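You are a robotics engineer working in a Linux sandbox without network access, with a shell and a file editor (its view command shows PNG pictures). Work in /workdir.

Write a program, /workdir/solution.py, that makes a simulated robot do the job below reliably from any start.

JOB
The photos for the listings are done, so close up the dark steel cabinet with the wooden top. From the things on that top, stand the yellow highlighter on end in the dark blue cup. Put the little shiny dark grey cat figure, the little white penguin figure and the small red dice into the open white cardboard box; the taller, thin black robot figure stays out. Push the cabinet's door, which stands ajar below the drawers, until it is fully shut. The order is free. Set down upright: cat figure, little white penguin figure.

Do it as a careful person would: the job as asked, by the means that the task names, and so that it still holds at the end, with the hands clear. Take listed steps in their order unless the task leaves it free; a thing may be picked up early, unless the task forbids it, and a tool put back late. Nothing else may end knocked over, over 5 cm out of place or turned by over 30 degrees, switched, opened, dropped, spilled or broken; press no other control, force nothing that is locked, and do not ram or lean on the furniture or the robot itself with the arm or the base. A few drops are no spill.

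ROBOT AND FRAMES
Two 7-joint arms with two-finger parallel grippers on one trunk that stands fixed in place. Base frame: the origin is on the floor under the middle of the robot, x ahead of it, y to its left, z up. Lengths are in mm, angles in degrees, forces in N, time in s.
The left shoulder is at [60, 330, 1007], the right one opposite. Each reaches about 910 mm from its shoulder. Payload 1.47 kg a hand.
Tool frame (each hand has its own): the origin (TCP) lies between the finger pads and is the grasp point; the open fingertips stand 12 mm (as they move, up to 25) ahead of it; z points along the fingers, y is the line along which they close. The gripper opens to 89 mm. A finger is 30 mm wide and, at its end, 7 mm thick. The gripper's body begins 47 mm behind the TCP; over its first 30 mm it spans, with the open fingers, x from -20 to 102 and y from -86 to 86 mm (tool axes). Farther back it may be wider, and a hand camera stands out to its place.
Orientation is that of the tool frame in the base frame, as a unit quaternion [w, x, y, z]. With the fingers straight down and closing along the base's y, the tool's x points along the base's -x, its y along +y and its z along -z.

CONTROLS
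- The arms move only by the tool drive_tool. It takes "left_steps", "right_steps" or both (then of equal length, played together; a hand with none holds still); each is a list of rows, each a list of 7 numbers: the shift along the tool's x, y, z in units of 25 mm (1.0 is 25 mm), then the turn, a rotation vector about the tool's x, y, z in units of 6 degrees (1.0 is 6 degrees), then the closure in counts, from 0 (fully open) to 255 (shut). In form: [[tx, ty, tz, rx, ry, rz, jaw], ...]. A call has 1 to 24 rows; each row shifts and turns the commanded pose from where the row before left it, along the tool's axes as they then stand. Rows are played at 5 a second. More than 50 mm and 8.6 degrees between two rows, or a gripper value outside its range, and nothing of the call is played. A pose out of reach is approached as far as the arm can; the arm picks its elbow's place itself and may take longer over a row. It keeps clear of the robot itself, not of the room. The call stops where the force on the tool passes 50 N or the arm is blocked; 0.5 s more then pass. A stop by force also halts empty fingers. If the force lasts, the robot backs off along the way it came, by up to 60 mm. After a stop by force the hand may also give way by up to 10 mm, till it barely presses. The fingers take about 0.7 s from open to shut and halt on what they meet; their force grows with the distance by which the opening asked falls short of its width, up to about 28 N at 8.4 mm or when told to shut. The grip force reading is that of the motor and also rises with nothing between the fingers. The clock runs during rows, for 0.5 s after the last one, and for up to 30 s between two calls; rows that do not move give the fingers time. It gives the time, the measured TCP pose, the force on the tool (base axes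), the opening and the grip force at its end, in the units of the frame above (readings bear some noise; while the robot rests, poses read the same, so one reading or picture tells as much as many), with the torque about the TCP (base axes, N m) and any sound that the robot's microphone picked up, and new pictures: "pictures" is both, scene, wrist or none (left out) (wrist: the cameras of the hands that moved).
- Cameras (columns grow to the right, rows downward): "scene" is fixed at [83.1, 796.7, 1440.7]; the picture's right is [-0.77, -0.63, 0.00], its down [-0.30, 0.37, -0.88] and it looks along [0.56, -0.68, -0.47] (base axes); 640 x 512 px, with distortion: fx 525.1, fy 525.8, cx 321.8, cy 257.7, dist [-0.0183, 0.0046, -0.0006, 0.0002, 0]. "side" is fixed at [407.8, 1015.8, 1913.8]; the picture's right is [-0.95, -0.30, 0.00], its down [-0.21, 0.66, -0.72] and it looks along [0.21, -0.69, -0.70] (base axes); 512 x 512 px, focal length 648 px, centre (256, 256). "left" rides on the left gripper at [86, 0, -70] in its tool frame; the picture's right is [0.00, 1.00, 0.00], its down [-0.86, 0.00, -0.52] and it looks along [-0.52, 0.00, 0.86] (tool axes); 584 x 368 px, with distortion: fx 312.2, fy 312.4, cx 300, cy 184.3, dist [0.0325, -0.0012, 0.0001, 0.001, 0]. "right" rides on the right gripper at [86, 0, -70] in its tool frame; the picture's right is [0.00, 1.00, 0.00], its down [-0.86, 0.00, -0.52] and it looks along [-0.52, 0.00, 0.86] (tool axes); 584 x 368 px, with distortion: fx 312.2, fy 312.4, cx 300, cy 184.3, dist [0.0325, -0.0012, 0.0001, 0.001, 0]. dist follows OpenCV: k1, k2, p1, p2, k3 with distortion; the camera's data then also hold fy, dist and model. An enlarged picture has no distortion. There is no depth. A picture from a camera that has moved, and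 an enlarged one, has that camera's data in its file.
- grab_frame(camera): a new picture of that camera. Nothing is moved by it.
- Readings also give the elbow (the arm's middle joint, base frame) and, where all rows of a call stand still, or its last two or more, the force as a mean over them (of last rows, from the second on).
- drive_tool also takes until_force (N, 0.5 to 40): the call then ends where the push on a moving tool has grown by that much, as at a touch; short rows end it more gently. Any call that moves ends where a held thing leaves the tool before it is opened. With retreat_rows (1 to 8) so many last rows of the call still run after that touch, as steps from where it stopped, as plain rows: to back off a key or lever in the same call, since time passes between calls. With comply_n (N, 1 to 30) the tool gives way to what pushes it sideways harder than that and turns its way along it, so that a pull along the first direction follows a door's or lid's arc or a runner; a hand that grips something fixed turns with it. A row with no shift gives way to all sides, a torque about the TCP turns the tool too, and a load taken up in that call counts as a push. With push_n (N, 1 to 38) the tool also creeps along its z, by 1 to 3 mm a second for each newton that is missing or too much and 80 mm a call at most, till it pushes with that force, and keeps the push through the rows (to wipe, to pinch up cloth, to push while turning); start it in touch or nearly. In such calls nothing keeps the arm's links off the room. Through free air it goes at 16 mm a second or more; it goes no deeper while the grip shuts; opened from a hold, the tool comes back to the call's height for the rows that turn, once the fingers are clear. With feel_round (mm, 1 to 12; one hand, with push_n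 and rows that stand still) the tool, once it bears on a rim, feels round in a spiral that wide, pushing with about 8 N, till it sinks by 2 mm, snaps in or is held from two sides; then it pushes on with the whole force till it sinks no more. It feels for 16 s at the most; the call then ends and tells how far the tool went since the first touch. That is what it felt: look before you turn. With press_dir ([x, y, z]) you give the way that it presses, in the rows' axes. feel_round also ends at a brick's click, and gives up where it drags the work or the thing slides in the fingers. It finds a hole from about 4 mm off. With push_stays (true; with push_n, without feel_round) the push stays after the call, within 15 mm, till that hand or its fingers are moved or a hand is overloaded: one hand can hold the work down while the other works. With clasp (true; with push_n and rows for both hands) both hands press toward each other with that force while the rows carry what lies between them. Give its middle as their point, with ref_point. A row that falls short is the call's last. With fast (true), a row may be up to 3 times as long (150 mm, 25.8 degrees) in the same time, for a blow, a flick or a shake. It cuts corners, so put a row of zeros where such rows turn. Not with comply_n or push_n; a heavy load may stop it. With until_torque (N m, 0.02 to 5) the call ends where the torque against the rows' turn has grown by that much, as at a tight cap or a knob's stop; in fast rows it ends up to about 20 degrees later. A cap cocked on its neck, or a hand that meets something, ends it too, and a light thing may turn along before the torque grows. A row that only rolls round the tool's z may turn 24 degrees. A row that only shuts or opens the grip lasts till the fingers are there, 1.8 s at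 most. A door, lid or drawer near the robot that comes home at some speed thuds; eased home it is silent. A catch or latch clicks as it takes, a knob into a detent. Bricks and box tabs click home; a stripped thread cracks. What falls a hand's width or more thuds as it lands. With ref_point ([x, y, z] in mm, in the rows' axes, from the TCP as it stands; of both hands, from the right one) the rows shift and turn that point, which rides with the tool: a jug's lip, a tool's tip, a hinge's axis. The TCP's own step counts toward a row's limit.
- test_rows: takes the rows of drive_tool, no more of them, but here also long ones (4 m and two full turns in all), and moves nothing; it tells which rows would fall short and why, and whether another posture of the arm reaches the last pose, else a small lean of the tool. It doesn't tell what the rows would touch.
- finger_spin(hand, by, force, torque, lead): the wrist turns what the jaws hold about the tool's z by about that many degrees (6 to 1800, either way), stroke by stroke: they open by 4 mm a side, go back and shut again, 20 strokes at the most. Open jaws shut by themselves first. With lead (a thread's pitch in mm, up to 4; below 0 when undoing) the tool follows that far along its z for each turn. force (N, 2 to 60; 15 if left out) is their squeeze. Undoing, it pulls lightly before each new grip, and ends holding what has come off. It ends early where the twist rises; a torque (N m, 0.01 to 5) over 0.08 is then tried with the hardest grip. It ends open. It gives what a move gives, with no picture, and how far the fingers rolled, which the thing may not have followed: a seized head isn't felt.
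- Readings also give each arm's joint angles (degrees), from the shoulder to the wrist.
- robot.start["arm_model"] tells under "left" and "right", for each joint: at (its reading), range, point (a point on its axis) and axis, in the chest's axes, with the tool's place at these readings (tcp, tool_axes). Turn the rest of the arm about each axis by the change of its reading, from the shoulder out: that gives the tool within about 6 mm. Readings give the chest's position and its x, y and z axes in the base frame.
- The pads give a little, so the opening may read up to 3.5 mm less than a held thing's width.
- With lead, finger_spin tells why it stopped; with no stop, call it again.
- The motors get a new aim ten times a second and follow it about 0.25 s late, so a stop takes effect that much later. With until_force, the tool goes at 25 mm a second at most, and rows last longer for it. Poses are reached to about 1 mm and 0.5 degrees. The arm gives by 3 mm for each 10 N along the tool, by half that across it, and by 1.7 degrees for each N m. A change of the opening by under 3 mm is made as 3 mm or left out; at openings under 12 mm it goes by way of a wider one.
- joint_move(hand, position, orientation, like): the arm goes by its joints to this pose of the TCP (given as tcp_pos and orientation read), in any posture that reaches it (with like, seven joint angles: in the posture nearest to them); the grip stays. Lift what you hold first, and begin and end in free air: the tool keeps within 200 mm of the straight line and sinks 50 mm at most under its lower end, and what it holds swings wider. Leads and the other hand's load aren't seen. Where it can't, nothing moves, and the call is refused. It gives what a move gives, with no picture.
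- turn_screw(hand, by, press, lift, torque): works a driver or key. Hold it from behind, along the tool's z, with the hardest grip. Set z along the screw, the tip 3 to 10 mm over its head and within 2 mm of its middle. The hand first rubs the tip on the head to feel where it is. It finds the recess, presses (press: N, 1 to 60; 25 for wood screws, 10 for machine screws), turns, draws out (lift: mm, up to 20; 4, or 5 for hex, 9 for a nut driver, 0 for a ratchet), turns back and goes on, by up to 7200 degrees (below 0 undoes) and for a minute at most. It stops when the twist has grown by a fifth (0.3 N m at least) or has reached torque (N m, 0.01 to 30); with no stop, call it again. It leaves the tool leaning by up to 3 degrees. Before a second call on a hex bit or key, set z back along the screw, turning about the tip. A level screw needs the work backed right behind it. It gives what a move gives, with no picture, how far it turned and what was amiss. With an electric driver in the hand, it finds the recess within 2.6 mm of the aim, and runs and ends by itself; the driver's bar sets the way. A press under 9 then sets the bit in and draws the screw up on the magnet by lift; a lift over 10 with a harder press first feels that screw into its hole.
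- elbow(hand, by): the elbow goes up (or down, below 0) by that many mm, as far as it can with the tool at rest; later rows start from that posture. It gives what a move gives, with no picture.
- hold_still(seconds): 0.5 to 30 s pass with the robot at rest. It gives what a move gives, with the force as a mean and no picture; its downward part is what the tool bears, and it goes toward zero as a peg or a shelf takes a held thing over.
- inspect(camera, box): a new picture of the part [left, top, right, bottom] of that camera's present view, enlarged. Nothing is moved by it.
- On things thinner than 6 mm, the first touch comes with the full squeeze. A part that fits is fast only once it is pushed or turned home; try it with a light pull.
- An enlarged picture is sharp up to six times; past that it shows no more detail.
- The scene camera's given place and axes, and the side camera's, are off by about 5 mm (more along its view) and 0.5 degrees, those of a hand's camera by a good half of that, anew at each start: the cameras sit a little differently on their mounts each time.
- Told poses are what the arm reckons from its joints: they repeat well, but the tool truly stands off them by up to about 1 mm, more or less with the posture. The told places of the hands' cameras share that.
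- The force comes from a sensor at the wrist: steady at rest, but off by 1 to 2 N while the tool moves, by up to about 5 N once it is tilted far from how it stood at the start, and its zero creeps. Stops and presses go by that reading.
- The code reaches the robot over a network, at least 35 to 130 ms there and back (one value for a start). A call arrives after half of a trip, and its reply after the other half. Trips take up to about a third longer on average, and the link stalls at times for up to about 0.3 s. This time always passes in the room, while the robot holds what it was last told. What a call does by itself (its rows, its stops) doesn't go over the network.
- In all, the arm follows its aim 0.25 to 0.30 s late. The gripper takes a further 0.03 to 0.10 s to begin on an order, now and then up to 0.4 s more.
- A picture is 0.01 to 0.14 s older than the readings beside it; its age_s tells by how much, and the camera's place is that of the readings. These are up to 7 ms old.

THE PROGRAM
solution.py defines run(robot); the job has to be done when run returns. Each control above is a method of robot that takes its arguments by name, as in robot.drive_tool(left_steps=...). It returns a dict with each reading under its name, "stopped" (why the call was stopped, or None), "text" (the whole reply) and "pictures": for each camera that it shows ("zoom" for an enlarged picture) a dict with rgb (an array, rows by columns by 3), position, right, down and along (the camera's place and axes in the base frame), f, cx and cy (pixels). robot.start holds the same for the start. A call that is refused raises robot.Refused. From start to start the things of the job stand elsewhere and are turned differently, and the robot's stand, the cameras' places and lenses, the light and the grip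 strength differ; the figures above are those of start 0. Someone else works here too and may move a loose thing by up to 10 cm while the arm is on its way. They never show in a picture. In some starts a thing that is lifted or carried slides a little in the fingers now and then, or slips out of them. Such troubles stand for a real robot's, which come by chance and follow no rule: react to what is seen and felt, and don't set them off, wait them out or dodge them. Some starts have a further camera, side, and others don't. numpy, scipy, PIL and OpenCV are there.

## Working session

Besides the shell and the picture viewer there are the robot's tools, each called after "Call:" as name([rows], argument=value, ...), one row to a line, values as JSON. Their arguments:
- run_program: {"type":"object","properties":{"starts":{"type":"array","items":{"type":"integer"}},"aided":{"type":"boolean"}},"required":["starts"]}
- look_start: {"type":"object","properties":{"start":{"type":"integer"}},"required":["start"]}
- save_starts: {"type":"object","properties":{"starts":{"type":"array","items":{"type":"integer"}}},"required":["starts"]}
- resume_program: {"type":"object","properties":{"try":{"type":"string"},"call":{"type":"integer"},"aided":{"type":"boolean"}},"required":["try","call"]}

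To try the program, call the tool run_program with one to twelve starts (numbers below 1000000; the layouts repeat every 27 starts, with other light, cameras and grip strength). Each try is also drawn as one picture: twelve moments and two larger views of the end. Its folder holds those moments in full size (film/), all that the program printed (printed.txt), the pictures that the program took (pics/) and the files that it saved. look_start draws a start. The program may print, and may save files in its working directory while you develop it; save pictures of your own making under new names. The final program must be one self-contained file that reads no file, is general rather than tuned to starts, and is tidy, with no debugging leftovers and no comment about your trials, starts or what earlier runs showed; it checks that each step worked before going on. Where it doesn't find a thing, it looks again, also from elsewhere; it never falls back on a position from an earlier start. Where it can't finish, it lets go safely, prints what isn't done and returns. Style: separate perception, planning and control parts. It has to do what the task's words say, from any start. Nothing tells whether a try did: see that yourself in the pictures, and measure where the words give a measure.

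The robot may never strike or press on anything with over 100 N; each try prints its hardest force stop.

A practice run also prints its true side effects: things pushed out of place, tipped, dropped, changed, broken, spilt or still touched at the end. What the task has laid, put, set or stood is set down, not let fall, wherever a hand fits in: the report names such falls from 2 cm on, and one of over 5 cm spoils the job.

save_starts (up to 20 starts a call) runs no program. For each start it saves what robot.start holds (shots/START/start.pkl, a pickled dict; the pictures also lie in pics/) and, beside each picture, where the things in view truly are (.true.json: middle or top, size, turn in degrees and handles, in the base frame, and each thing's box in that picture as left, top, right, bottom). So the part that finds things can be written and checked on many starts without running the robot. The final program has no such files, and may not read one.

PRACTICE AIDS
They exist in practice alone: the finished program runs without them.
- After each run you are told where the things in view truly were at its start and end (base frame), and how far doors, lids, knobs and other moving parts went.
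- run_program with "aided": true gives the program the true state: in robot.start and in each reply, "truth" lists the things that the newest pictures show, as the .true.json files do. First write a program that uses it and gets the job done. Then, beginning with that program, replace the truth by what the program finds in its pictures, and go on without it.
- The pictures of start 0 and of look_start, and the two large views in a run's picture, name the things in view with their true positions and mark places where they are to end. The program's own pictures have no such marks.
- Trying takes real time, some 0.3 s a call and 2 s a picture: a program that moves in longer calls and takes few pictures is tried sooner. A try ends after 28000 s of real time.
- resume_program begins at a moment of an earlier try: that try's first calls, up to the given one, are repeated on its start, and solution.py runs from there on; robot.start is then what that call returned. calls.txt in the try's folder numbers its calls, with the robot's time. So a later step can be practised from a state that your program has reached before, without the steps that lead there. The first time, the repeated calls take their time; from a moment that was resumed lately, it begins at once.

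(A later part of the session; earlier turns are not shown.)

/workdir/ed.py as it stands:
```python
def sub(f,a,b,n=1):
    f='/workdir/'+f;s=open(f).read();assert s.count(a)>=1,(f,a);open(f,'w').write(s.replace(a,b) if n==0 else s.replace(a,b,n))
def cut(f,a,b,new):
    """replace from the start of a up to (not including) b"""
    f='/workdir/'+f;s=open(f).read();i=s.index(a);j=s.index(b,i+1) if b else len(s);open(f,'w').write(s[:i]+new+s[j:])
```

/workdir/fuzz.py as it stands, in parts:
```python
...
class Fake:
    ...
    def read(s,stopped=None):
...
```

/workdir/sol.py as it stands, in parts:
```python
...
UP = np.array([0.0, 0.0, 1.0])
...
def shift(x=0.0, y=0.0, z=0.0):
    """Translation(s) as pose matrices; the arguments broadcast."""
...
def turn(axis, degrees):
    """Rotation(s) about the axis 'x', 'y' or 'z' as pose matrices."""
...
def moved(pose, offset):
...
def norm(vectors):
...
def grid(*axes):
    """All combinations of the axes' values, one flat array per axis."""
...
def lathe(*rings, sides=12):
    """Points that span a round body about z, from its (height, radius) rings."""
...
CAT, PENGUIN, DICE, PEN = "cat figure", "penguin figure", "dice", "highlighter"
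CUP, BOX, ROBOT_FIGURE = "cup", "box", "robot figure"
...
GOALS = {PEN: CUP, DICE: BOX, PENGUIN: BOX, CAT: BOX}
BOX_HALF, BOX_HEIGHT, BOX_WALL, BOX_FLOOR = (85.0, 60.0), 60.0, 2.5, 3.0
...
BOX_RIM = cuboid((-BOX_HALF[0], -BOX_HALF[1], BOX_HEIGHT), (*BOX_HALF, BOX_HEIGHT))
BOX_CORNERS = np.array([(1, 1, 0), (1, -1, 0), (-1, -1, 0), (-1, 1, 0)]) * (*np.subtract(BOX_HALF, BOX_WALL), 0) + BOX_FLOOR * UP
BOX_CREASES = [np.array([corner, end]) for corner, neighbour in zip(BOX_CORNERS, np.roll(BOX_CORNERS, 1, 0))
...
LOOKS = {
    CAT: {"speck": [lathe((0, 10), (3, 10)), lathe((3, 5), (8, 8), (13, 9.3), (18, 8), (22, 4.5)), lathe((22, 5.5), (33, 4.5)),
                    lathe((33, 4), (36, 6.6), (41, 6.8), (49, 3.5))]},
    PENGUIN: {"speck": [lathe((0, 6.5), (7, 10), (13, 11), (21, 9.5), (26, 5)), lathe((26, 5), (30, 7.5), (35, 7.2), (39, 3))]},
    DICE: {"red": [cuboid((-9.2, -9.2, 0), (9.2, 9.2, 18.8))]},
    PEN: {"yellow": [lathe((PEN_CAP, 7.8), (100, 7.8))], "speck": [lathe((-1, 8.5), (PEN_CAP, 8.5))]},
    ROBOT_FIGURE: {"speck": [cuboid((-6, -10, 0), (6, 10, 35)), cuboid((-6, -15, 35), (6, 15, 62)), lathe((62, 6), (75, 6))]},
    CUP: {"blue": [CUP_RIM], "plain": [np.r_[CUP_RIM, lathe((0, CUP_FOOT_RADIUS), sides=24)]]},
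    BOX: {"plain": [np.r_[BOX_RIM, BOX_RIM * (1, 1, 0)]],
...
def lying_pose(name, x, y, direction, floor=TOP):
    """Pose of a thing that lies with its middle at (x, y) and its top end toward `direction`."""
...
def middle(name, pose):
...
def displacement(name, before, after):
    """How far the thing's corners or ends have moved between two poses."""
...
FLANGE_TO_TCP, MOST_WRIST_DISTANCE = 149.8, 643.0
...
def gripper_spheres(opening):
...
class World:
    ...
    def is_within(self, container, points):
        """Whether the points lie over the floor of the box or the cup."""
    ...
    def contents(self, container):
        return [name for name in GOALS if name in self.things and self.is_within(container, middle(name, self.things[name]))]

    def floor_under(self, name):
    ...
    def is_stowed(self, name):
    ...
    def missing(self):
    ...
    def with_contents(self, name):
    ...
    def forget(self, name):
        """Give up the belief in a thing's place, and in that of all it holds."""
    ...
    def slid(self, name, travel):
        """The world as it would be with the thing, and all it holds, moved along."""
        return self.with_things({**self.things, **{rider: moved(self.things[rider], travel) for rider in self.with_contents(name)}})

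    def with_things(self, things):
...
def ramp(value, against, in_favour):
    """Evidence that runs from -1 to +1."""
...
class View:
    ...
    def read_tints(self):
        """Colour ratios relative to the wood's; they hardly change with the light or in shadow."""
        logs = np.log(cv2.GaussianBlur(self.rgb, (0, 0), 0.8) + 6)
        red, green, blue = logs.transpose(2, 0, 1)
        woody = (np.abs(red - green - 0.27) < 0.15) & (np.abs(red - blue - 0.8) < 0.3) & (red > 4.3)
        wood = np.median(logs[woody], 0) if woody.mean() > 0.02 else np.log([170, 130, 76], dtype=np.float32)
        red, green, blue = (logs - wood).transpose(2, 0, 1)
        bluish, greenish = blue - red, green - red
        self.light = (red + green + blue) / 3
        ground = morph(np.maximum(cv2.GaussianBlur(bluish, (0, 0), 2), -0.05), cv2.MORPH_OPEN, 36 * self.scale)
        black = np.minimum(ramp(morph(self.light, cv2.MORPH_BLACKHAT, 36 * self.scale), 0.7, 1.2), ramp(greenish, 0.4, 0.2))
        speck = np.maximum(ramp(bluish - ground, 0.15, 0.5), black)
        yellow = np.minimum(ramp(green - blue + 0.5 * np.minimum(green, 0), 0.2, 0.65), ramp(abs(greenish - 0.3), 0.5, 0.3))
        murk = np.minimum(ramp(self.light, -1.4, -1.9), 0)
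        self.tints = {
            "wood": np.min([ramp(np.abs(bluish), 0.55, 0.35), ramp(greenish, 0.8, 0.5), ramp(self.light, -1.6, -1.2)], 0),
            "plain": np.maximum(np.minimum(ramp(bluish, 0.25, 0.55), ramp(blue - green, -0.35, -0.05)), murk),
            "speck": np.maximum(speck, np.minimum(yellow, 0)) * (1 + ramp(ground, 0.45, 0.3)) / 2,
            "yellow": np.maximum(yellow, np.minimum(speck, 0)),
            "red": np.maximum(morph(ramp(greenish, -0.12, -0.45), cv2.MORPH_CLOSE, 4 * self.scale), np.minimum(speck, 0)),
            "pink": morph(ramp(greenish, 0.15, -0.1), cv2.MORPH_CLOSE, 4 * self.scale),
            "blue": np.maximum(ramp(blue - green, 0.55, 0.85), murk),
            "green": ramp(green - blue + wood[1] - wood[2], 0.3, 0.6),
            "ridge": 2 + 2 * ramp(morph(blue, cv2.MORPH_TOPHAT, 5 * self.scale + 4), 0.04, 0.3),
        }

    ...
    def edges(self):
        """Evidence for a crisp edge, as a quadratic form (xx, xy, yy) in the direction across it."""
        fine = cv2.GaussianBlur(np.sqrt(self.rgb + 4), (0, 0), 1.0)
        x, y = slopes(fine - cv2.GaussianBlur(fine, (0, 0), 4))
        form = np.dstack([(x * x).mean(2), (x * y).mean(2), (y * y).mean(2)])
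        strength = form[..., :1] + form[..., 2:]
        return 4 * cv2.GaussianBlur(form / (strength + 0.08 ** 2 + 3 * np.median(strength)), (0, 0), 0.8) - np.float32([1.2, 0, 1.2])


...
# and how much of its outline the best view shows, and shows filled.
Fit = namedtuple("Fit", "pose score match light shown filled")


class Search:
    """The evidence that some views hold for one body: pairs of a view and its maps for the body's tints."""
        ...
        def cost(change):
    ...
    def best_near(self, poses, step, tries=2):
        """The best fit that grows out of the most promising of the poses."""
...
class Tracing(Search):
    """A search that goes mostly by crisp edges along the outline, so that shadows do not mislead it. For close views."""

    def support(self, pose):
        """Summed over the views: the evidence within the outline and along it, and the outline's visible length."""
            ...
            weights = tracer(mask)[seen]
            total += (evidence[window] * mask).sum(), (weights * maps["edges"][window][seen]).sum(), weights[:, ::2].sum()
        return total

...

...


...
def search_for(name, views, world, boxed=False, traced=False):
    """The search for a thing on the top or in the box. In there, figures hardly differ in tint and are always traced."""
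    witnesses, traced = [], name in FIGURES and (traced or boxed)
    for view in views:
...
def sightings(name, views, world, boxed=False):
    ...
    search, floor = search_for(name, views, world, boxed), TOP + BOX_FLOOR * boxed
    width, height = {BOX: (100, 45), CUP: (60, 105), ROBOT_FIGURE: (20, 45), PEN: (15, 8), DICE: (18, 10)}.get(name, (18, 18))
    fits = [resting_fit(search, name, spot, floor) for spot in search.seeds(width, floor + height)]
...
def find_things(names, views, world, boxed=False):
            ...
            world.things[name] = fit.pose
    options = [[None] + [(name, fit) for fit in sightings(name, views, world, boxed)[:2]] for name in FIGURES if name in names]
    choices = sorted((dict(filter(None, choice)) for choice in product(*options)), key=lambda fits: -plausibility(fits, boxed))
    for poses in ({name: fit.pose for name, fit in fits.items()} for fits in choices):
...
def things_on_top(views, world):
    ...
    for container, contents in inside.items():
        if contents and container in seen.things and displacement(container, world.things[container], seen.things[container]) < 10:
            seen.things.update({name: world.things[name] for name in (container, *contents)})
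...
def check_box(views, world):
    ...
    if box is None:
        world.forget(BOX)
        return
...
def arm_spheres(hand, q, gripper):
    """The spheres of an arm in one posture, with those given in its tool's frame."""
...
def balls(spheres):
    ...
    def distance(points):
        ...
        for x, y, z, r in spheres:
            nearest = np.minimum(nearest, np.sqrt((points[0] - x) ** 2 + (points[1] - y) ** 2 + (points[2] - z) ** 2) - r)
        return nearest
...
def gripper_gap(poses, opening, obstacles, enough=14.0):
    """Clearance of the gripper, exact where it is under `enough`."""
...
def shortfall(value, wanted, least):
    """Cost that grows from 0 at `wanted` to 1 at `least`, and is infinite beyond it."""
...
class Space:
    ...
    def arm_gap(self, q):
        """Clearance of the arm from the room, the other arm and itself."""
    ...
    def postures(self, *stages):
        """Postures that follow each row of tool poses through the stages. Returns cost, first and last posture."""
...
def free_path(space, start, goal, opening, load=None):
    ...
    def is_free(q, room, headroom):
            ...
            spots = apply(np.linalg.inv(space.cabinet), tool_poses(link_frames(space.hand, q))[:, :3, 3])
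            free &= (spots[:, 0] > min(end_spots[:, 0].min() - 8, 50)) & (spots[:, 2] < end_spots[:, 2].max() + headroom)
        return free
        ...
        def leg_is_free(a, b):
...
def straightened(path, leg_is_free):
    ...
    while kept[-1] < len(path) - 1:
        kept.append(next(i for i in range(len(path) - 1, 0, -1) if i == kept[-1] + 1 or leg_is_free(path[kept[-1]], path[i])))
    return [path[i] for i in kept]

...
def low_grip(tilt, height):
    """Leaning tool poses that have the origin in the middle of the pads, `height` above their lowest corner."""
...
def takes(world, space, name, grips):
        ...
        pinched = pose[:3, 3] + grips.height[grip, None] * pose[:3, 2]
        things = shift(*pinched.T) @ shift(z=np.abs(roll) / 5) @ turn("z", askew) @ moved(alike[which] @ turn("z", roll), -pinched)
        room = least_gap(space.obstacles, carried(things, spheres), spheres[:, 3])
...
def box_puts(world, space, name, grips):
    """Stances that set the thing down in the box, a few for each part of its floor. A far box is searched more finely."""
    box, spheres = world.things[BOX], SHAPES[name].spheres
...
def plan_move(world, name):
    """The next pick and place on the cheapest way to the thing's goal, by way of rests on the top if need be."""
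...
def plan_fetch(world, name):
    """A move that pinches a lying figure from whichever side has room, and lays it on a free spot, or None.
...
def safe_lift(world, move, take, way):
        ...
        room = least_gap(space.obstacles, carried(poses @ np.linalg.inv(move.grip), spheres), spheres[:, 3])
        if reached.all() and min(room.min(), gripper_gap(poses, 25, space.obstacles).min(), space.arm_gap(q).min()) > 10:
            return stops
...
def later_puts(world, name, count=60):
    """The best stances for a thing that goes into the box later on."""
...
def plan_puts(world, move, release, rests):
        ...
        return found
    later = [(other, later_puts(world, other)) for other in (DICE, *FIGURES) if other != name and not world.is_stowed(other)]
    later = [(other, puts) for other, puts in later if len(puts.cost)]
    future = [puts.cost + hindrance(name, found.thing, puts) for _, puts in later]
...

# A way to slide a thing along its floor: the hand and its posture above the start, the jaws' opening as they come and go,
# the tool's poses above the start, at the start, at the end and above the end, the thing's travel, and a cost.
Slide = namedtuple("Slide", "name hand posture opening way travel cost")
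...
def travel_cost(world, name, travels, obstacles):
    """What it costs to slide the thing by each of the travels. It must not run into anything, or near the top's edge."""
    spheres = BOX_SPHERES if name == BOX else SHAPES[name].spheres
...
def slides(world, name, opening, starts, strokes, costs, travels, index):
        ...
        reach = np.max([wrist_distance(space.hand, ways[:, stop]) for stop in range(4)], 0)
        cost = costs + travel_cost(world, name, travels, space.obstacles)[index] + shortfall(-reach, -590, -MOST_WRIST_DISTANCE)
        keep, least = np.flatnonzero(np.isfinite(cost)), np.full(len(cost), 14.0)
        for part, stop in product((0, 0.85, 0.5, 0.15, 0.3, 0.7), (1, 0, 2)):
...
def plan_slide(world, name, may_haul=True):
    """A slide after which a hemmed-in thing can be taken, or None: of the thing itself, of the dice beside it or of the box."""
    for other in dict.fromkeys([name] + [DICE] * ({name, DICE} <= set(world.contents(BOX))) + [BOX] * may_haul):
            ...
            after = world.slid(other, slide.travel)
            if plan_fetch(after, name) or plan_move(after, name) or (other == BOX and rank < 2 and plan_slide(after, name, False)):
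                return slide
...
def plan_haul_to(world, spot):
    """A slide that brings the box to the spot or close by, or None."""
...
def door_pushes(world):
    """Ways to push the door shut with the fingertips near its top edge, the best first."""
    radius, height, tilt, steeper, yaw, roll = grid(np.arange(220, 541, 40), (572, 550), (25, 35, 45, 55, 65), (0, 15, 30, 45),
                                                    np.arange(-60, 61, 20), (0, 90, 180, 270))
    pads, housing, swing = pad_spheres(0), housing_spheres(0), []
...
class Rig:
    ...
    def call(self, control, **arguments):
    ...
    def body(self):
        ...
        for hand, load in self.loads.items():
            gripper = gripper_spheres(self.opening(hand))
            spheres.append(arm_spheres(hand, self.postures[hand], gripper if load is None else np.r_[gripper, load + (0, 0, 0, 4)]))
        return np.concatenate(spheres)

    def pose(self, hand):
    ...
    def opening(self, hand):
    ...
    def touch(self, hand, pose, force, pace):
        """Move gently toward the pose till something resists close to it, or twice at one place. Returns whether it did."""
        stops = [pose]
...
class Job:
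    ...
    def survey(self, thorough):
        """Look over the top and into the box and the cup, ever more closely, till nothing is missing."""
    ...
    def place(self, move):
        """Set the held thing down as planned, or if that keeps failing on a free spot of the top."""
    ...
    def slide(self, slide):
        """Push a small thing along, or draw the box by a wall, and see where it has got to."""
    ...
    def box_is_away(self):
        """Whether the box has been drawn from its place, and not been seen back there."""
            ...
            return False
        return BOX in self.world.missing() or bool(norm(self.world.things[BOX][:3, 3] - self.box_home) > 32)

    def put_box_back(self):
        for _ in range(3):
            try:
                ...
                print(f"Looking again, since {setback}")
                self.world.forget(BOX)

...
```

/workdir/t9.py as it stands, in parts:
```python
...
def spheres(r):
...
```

```bash
cd /workdir && cat > e92.py <<'EOF'
from ed import *
import re
def S(f,a,b):
    """replace a, whatever its line breaks, by b"""
    import glob
    f=glob.glob(f'/workdir/src/{f}_*.py')[0];s=open(f).read()
    pat=r'\s+'.join(map(re.escape,a.split()));m=re.findall(pat,s);assert len(m)==1,(f,a,len(m))
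    open(f,'w').write(re.sub(pat,lambda _:b,s))
S(10,'lathe((0, 10), (3, 10)), lathe((3, 5), (8, 8), (13, 9.3), (18, 8), (22, 4.5)), lathe((22, 5.5), (33, 4.5)), lathe((33, 4),',
'''lathe((0, 10), (3, 10)), lathe((3, 5), (8, 8), (13, 9.3), (18, 8), (22, 4.5)),
                    lathe((22, 5.5), (33, 4.5)), lathe((33, 4),''')
S(10,'(21, 9.5), (26, 5)), lathe((26, 5),','''(21, 9.5), (26, 5)),
                        lathe((26, 5),''')
S(10,'(6, 15, 62)), lathe((62, 6)','''(6, 15, 62)),
                             lathe((62, 6)''')
S(10,'BOX_CORNERS = np.array([(1, 1, 0), (1, -1, 0), (-1, -1, 0), (-1, 1, 0)]) * (*np.subtract(BOX_HALF, BOX_WALL), 0) + BOX_FLOOR * UP',
'''BOX_CORNERS = np.c_[[(1, 1), (1, -1), (-1, -1), (-1, 1)] * np.subtract(BOX_HALF, BOX_WALL), np.full(4, BOX_FLOOR)]''')
S(20,'return [name for name in GOALS if name in self.things and self.is_within(container, middle(name, self.things[name]))]',
'''return [name for name in GOALS
                if name in self.things and self.is_within(container, middle(name, self.things[name]))]''')
S(20,'return self.with_things({**self.things, **{rider: moved(self.things[rider], travel) for rider in self.with_contents(name)}})',
'''riders = {rider: moved(self.things[rider], travel) for rider in self.with_contents(name)}
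        return self.with_things({**self.things, **riders})''')
S(24,'ramp(greenish, 0.8, 0.5), ramp(self.light, -1.6, -1.2)], 0),','''ramp(greenish, 0.8, 0.5),
                            ramp(self.light, -1.6, -1.2)], 0),''')
S(24,'return 4 * cv2.GaussianBlur(form / (strength + 0.08 ** 2 + 3 * np.median(strength)), (0, 0), 0.8) - np.float32([1.2, 0, 1.2])',
'''form = cv2.GaussianBlur(form / (strength + 0.08 ** 2 + 3 * np.median(strength)), (0, 0), 0.8)
        return 4 * form - np.float32([1.2, 0, 1.2])''')
S(26,'A search that goes mostly by crisp edges along the outline, so that shadows do not mislead it. For close views.','A search of close views that goes mostly by crisp edges along the outline, so that shadows do not mislead it.')
S(26,'total += (evidence[window] * mask).sum(), (weights * maps["edges"][window][seen]).sum(), weights[:, ::2].sum()',
'''along = (weights * maps["edges"][window][seen]).sum()
            total += (evidence[window] * mask).sum(), along, weights[:, ::2].sum()''')
S(26,'The search for a thing on the top or in the box. In there, figures hardly differ in tint and are always traced.','The search for a thing on the top or in the box. In there, figures have no telling tint and are traced.')
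S(26,'fits.append(search.best_near([lying_pose(name, *xy, yaw, floor) @ slid for xy in spots for yaw in range(0, 360, turn_step)], step, 5))',
'''poses = [lying_pose(name, *xy, yaw, floor) @ slid for xy in spots for yaw in range(0, 360, turn_step)]
        fits.append(search.best_near(poses, step, 5))''')
S(26,'width, height = {BOX: (100, 45), CUP: (60, 105), ROBOT_FIGURE: (20, 45), PEN: (15, 8), DICE: (18, 10)}.get(name, (18, 18))',
'''width, height = PATCHES[name]''')
S(26,'Fit = namedtuple("Fit", "pose score match light shown filled")','''Fit = namedtuple("Fit", "pose score match light shown filled")
# Width of the most telling patch of each thing, and its height over the floor.
PATCHES = {BOX: (100, 45), CUP: (60, 105), ROBOT_FIGURE: (20, 45), PEN: (15, 8), DICE: (18, 10),
           CAT: (18, 18), PENGUIN: (18, 18)}''')
S(26,'''if (has_room and fit.filled > (0.25 if name == CUP else 0.45) and fit.match > 0.1 and (name != ROBOT_FIGURE or fit.light < -0.5) and all(norm(here - middle(name, other.pose)) > 22 for other in found)):''',
'''is_filled = fit.filled > (0.25 if name == CUP else 0.45)
        is_alike = fit.match > 0.1 and (name != ROBOT_FIGURE or fit.light < -0.5)
        if has_room and is_filled and is_alike and all(norm(here - middle(name, other.pose)) > 22 for other in found):''')
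S(26,'[:2]] for name in FIGURES if name in names]','''[:2]]
               for name in FIGURES if name in names]''')
S(28,'''if contents and container in seen.things and displacement(container, world.things[container], seen.things[container]) < 10:''',
'''before, after = world.things.get(container), seen.things.get(container)
        if contents and after is not None and displacement(container, before, after) < 10:''')
S(30,'nearest = np.minimum(nearest, np.sqrt((points[0] - x) ** 2 + (points[1] - y) ** 2 + (points[2] - z) ** 2) - r)',
'''apart = np.sqrt((points[0] - x) ** 2 + (points[1] - y) ** 2 + (points[2] - z) ** 2)
            nearest = np.minimum(nearest, apart - r)''')
S(32,'free &= (spots[:, 0] > min(end_spots[:, 0].min() - 8, 50)) & (spots[:, 2] < end_spots[:, 2].max() + headroom)',
'''free &= spots[:, 0] > min(end_spots[:, 0].min() - 8, 50)
            free &= spots[:, 2] < end_spots[:, 2].max() + headroom''')
S(32,'kept.append(next(i for i in range(len(path) - 1, 0, -1) if i == kept[-1] + 1 or leg_is_free(path[kept[-1]], path[i])))',
'''kept.append(next(i for i in range(len(path) - 1, 0, -1)
                         if i == kept[-1] + 1 or leg_is_free(path[kept[-1]], path[i])))''')
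S(34,'things = shift(*pinched.T) @ shift(z=np.abs(roll) / 5) @ turn("z", askew) @ moved(alike[which] @ turn("z", roll), -pinched)',
'''rolled = moved(alike[which] @ turn("z", roll), -pinched)
        things = shift(*pinched.T) @ shift(z=np.abs(roll) / 5) @ turn("z", askew) @ rolled''')
S(34,'choices = [((0,), opening)] if name in FIGURES else [((-24, -12, 0, 12, 24), opening), ((-56, -45, -34, 34, 45, 56), opening + 20)] for angles, width in choices:',
'''skews = [((-24, -12, 0, 12, 24), opening), ((-56, -45, -34, 34, 45, 56), opening + 20)]
    for angles, width in [((0,), opening)] if name in FIGURES else skews:''')
S(34,'a few for each part of its floor. A far box is searched more finely.','a few for each part of its floor; finer steps if it is far.')
S(34,'tools = moved(turn("z", yaw) @ shift(along, 0, np.abs(roll) / 3.5) @ turn("x", roll) @ low_grip(tilt, shape.lying_height - 1.5), middle(name, pose))',
'''tools = turn("z", yaw) @ shift(along, 0, np.abs(roll) / 3.5) @ turn("x", roll)
    tools = moved(tools @ low_grip(tilt, shape.lying_height - 1.5), middle(name, pose))''')
S(34,'if reached.all() and min(room.min(), gripper_gap(poses, 25, space.obstacles).min(), space.arm_gap(q).min()) > 10:',
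'''if reached.all() and np.min([room, gripper_gap(poses, 25, space.obstacles), space.arm_gap(q)]) > 10:''')
S(34,'later = [(other, later_puts(world, other)) for other in (DICE, *FIGURES) if other != name and not world.is_stowed(other)]',
'''later = [(other, later_puts(world, other))
             for other in (DICE, *FIGURES) if other != name and not world.is_stowed(other)]''')
S(36,'''the jaws' opening as they come and go, # the tool's poses above the start, at the start, at the end and above the end, the thing's travel, and a cost.''',
'''the jaws' opening as they come and
# go, the tool's poses above the start, at the start, at the end and above the end, the thing's travel, and a cost.''')
S(36,"It must not run into anything, or near the top's edge.","It must keep off other things and the top's edge.")
S(36,'cost = costs + travel_cost(world, name, travels, space.obstacles)[index] + shortfall(-reach, -590, -MOST_WRIST_DISTANCE)',
'''cost = costs + travel_cost(world, name, travels, space.obstacles)[index]
        cost += shortfall(-reach, -590, -MOST_WRIST_DISTANCE)''')
S(36,'grid(np.arange(len(travels)), (-90, 90), (-40, -20, 0, 20, 40, 55), (-9, 0, 9), (18, 28), np.arange(travels.shape[1]))',
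'''grid(
        np.arange(len(travels)), (-90, 90), (-40, -20, 0, 20, 40, 55), (-9, 0, 9), (18, 28), range(travels.shape[1]))''')
S(36,'starts = (world.things[BOX] @ turn("z", 90 * wall) @ shift(along * half_length, half_width - BOX_WALL / 2, BOX_HEIGHT - 11) @ turn("z", side) @ low_grip(tilt, 8.0))',
'''on_wall = shift(along * half_length, half_width - BOX_WALL / 2, BOX_HEIGHT - 11)
    starts = world.things[BOX] @ turn("z", 90 * wall) @ on_wall @ turn("z", side) @ low_grip(tilt, 8.0)''')
S(36,'A slide after which a hemmed-in thing can be taken, or None: of the thing itself, of the dice beside it or of the box.','A slide after which a hemmed-in thing can be taken, or None: of itself, of the dice beside it or of the box.')
S(36,'if plan_fetch(after, name) or plan_move(after, name) or (other == BOX and rank < 2 and plan_slide(after, name, False)):',
'''may_nudge = other == BOX and rank < 2
            if plan_fetch(after, name) or plan_move(after, name) or (may_nudge and plan_slide(after, name, False)):''')
S(36,'grid(np.arange(220, 541, 40), (572, 550), (25, 35, 45, 55, 65), (0, 15, 30, 45), np.arange(-60, 61, 20), (0, 90, 180, 270))',
'''grid(np.arange(220, 541, 40), (572, 550), (25, 35, 45, 55, 65),
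                                                    (0, 15, 30, 45), np.arange(-60, 61, 20), (0, 90, 180, 270))''')
S(40,'Move gently toward the pose till something resists close to it, or twice at one place. Returns whether it did.','Ease toward the pose till something resists close to it, or twice at one place. Returns whether it did.')
S(40,'gripper = gripper_spheres(self.opening(hand)) spheres.append(arm_spheres(hand, self.postures[hand], gripper if load is None else np.r_[gripper, load + (0, 0, 0, 4)]))',
'''gripper = gripper_spheres(self.opening(hand))
            if load is not None:
                gripper = np.r_[gripper, load + (0, 0, 0, 4)]
            spheres.append(arm_spheres(hand, self.postures[hand], gripper))''')
S(40,'stopped = self.call("drive_tool", **{f"{hand}_steps": rows[first:first + self.MOST_ROWS]}, **options)["stopped"] if stopped:',
'''steps = {f"{hand}_steps": rows[first:first + self.MOST_ROWS]}
            if stopped := self.call("drive_tool", **steps, **options)["stopped"]:''')
S(50,'''if self.box_is_away() and BOX in self.world.missing(): self.survey(thorough=True) if self.box_is_away() and BOX in self.world.things and (slide := plan_haul_to(self.world, self.box_home)): self.slide(slide)''',
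'''if self.box_is_away() and BOX in world.missing():
                    self.survey(thorough=True)
                if self.box_is_away() and BOX in world.things and (slide := plan_haul_to(world, self.box_home)):
                    self.slide(slide)''')
S(50,'def put_box_back(self):','''def put_box_back(self):
        world = self.world''')
S(50,'self.world.forget(BOX)','world.forget(BOX)')
S(50,'''left = [f"the {name} is not in the {goal} as asked" for name, goal in GOALS.items() if not (self.world and self.world.is_stowed(name))] return left + ["the box is not back in its place"] * self.box_is_away() + ["the door is not shut"] * (not self.door_is_shut)''',
'''faults = {f"the {name} is not in the {goal} as asked": not (self.world and self.world.is_stowed(name))
                  for name, goal in GOALS.items()}
        faults["the box is not back in its place"] = self.box_is_away()
        faults["the door is not shut"] = not self.door_is_shut
        return [fault for fault, is_so in faults.items() if is_so]''')
S(50,'bool(norm(self.world.things[BOX][:3, 3] - self.box_home) > 32)','norm(self.world.things[BOX][:3, 3] - self.box_home) > 32')
EOF
python3 e92.py && python3 build.py lib && python3 unused.py && awk 'length>120{print FILENAME": "FNR}' src/*.py; python3 -c "
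import sol,numpy as np
print(sol.BOX_CORNERS.tolist())"; export OMP_NUM_THREADS=1; (python3 off.py 0 2 4 6 8 10 12 14 16 18 20 22 24 26 > o0.txt 2>&1 & python3 off.py 1 3 5 7 9 11 13 15 17 19 21 23 25 > o1.txt 2>&1; wait); cat o0.txt o1.txt | wc -l;  cat o0.txt o1.txt | grep -E "NO|Error|Trace| N "
```

```text
unused def run
Counter({120: 10})
[]
[[82.5, 57.5, 3.0], [82.5, -57.5, 3.0], [-82.5, -57.5, 3.0], [-82.5, 57.5, 3.0]]
27
```

```bash
cd /workdir && python3 build.py && rm -rf src_v3 && cp -r src src_v3 && cp solution.py final_a.py && wc -l solution.py && tail -22 solution.py && grep -n -i -E "start [0-9]|trial|debug|truth|TODO|open\(|pickle" solution.py
```

```text
2176 solution.py
            for name in self.ORDER:
                self.stow(name, thorough)
            self.put_box_back()
        self.shut_door()
        for hand in HANDS:
            self.park(hand)

    def undone(self):
        faults = {f"the {name} is not in the {goal} as asked": not (self.world and self.world.is_stowed(name))
                  for name, goal in GOALS.items()}
        faults["the box is not back in its place"] = self.box_is_away()
        faults["the door is not shut"] = not self.door_is_shut
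        return [fault for fault, is_so in faults.items() if is_so]


def run(robot):
    job = Job(robot)
    try:
        job.work()
    except Setback as setback:
        print(f"Stopped, since {setback}")
    print("Not done: " + "; ".join(job.undone()) if job.undone() else "All done.")
868:    todo, reached = np.arange(len(q)), np.zeros(len(q), bool)
870:        frames = link_frames(hand, q[todo])
872:        twist = Rotation.from_matrix(targets[todo, :3, :3] @ poses[:, :3, :3].transpose(0, 2, 1)).as_rotvec()
873:        error = np.c_[(targets[todo, :3, 3] - poses[:, :3, 3]) / lever, twist]
874:        reached[todo] = norm(error) < 5e-4
875:        keep = ~reached[todo]
876:        todo, frames, poses, error = todo[keep], frames[keep], poses[keep], error[keep]
877:        if not len(todo):
883:        q[todo] += step / np.maximum(1, np.abs(step).max(1, keepdims=True) / 0.4)
884:        q[todo, 3] = np.minimum(q[todo, 3], JOINT_HIGH[3] + 0.05)
1063:            todo = np.flatnonzero(cost > 0.3 + abs(swivel) / 100)
1064:            if not len(todo):
1066:            start, ok = fresh_postures(self.hand, stages[0][todo], swivel)
1067:            todo, start = todo[ok], start[ok]
1068:            q, worst = start, np.zeros(len(todo))
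1069:            for stage in stages if len(todo) else ():
1070:                q, ok = solve_postures(self.hand, stage[todo], q, 12)
1075:            better = worst < cost[todo]
1076:            cost[todo[better]], first[todo[better]], last[todo[better]] = worst[better], start[better], q[better]
```

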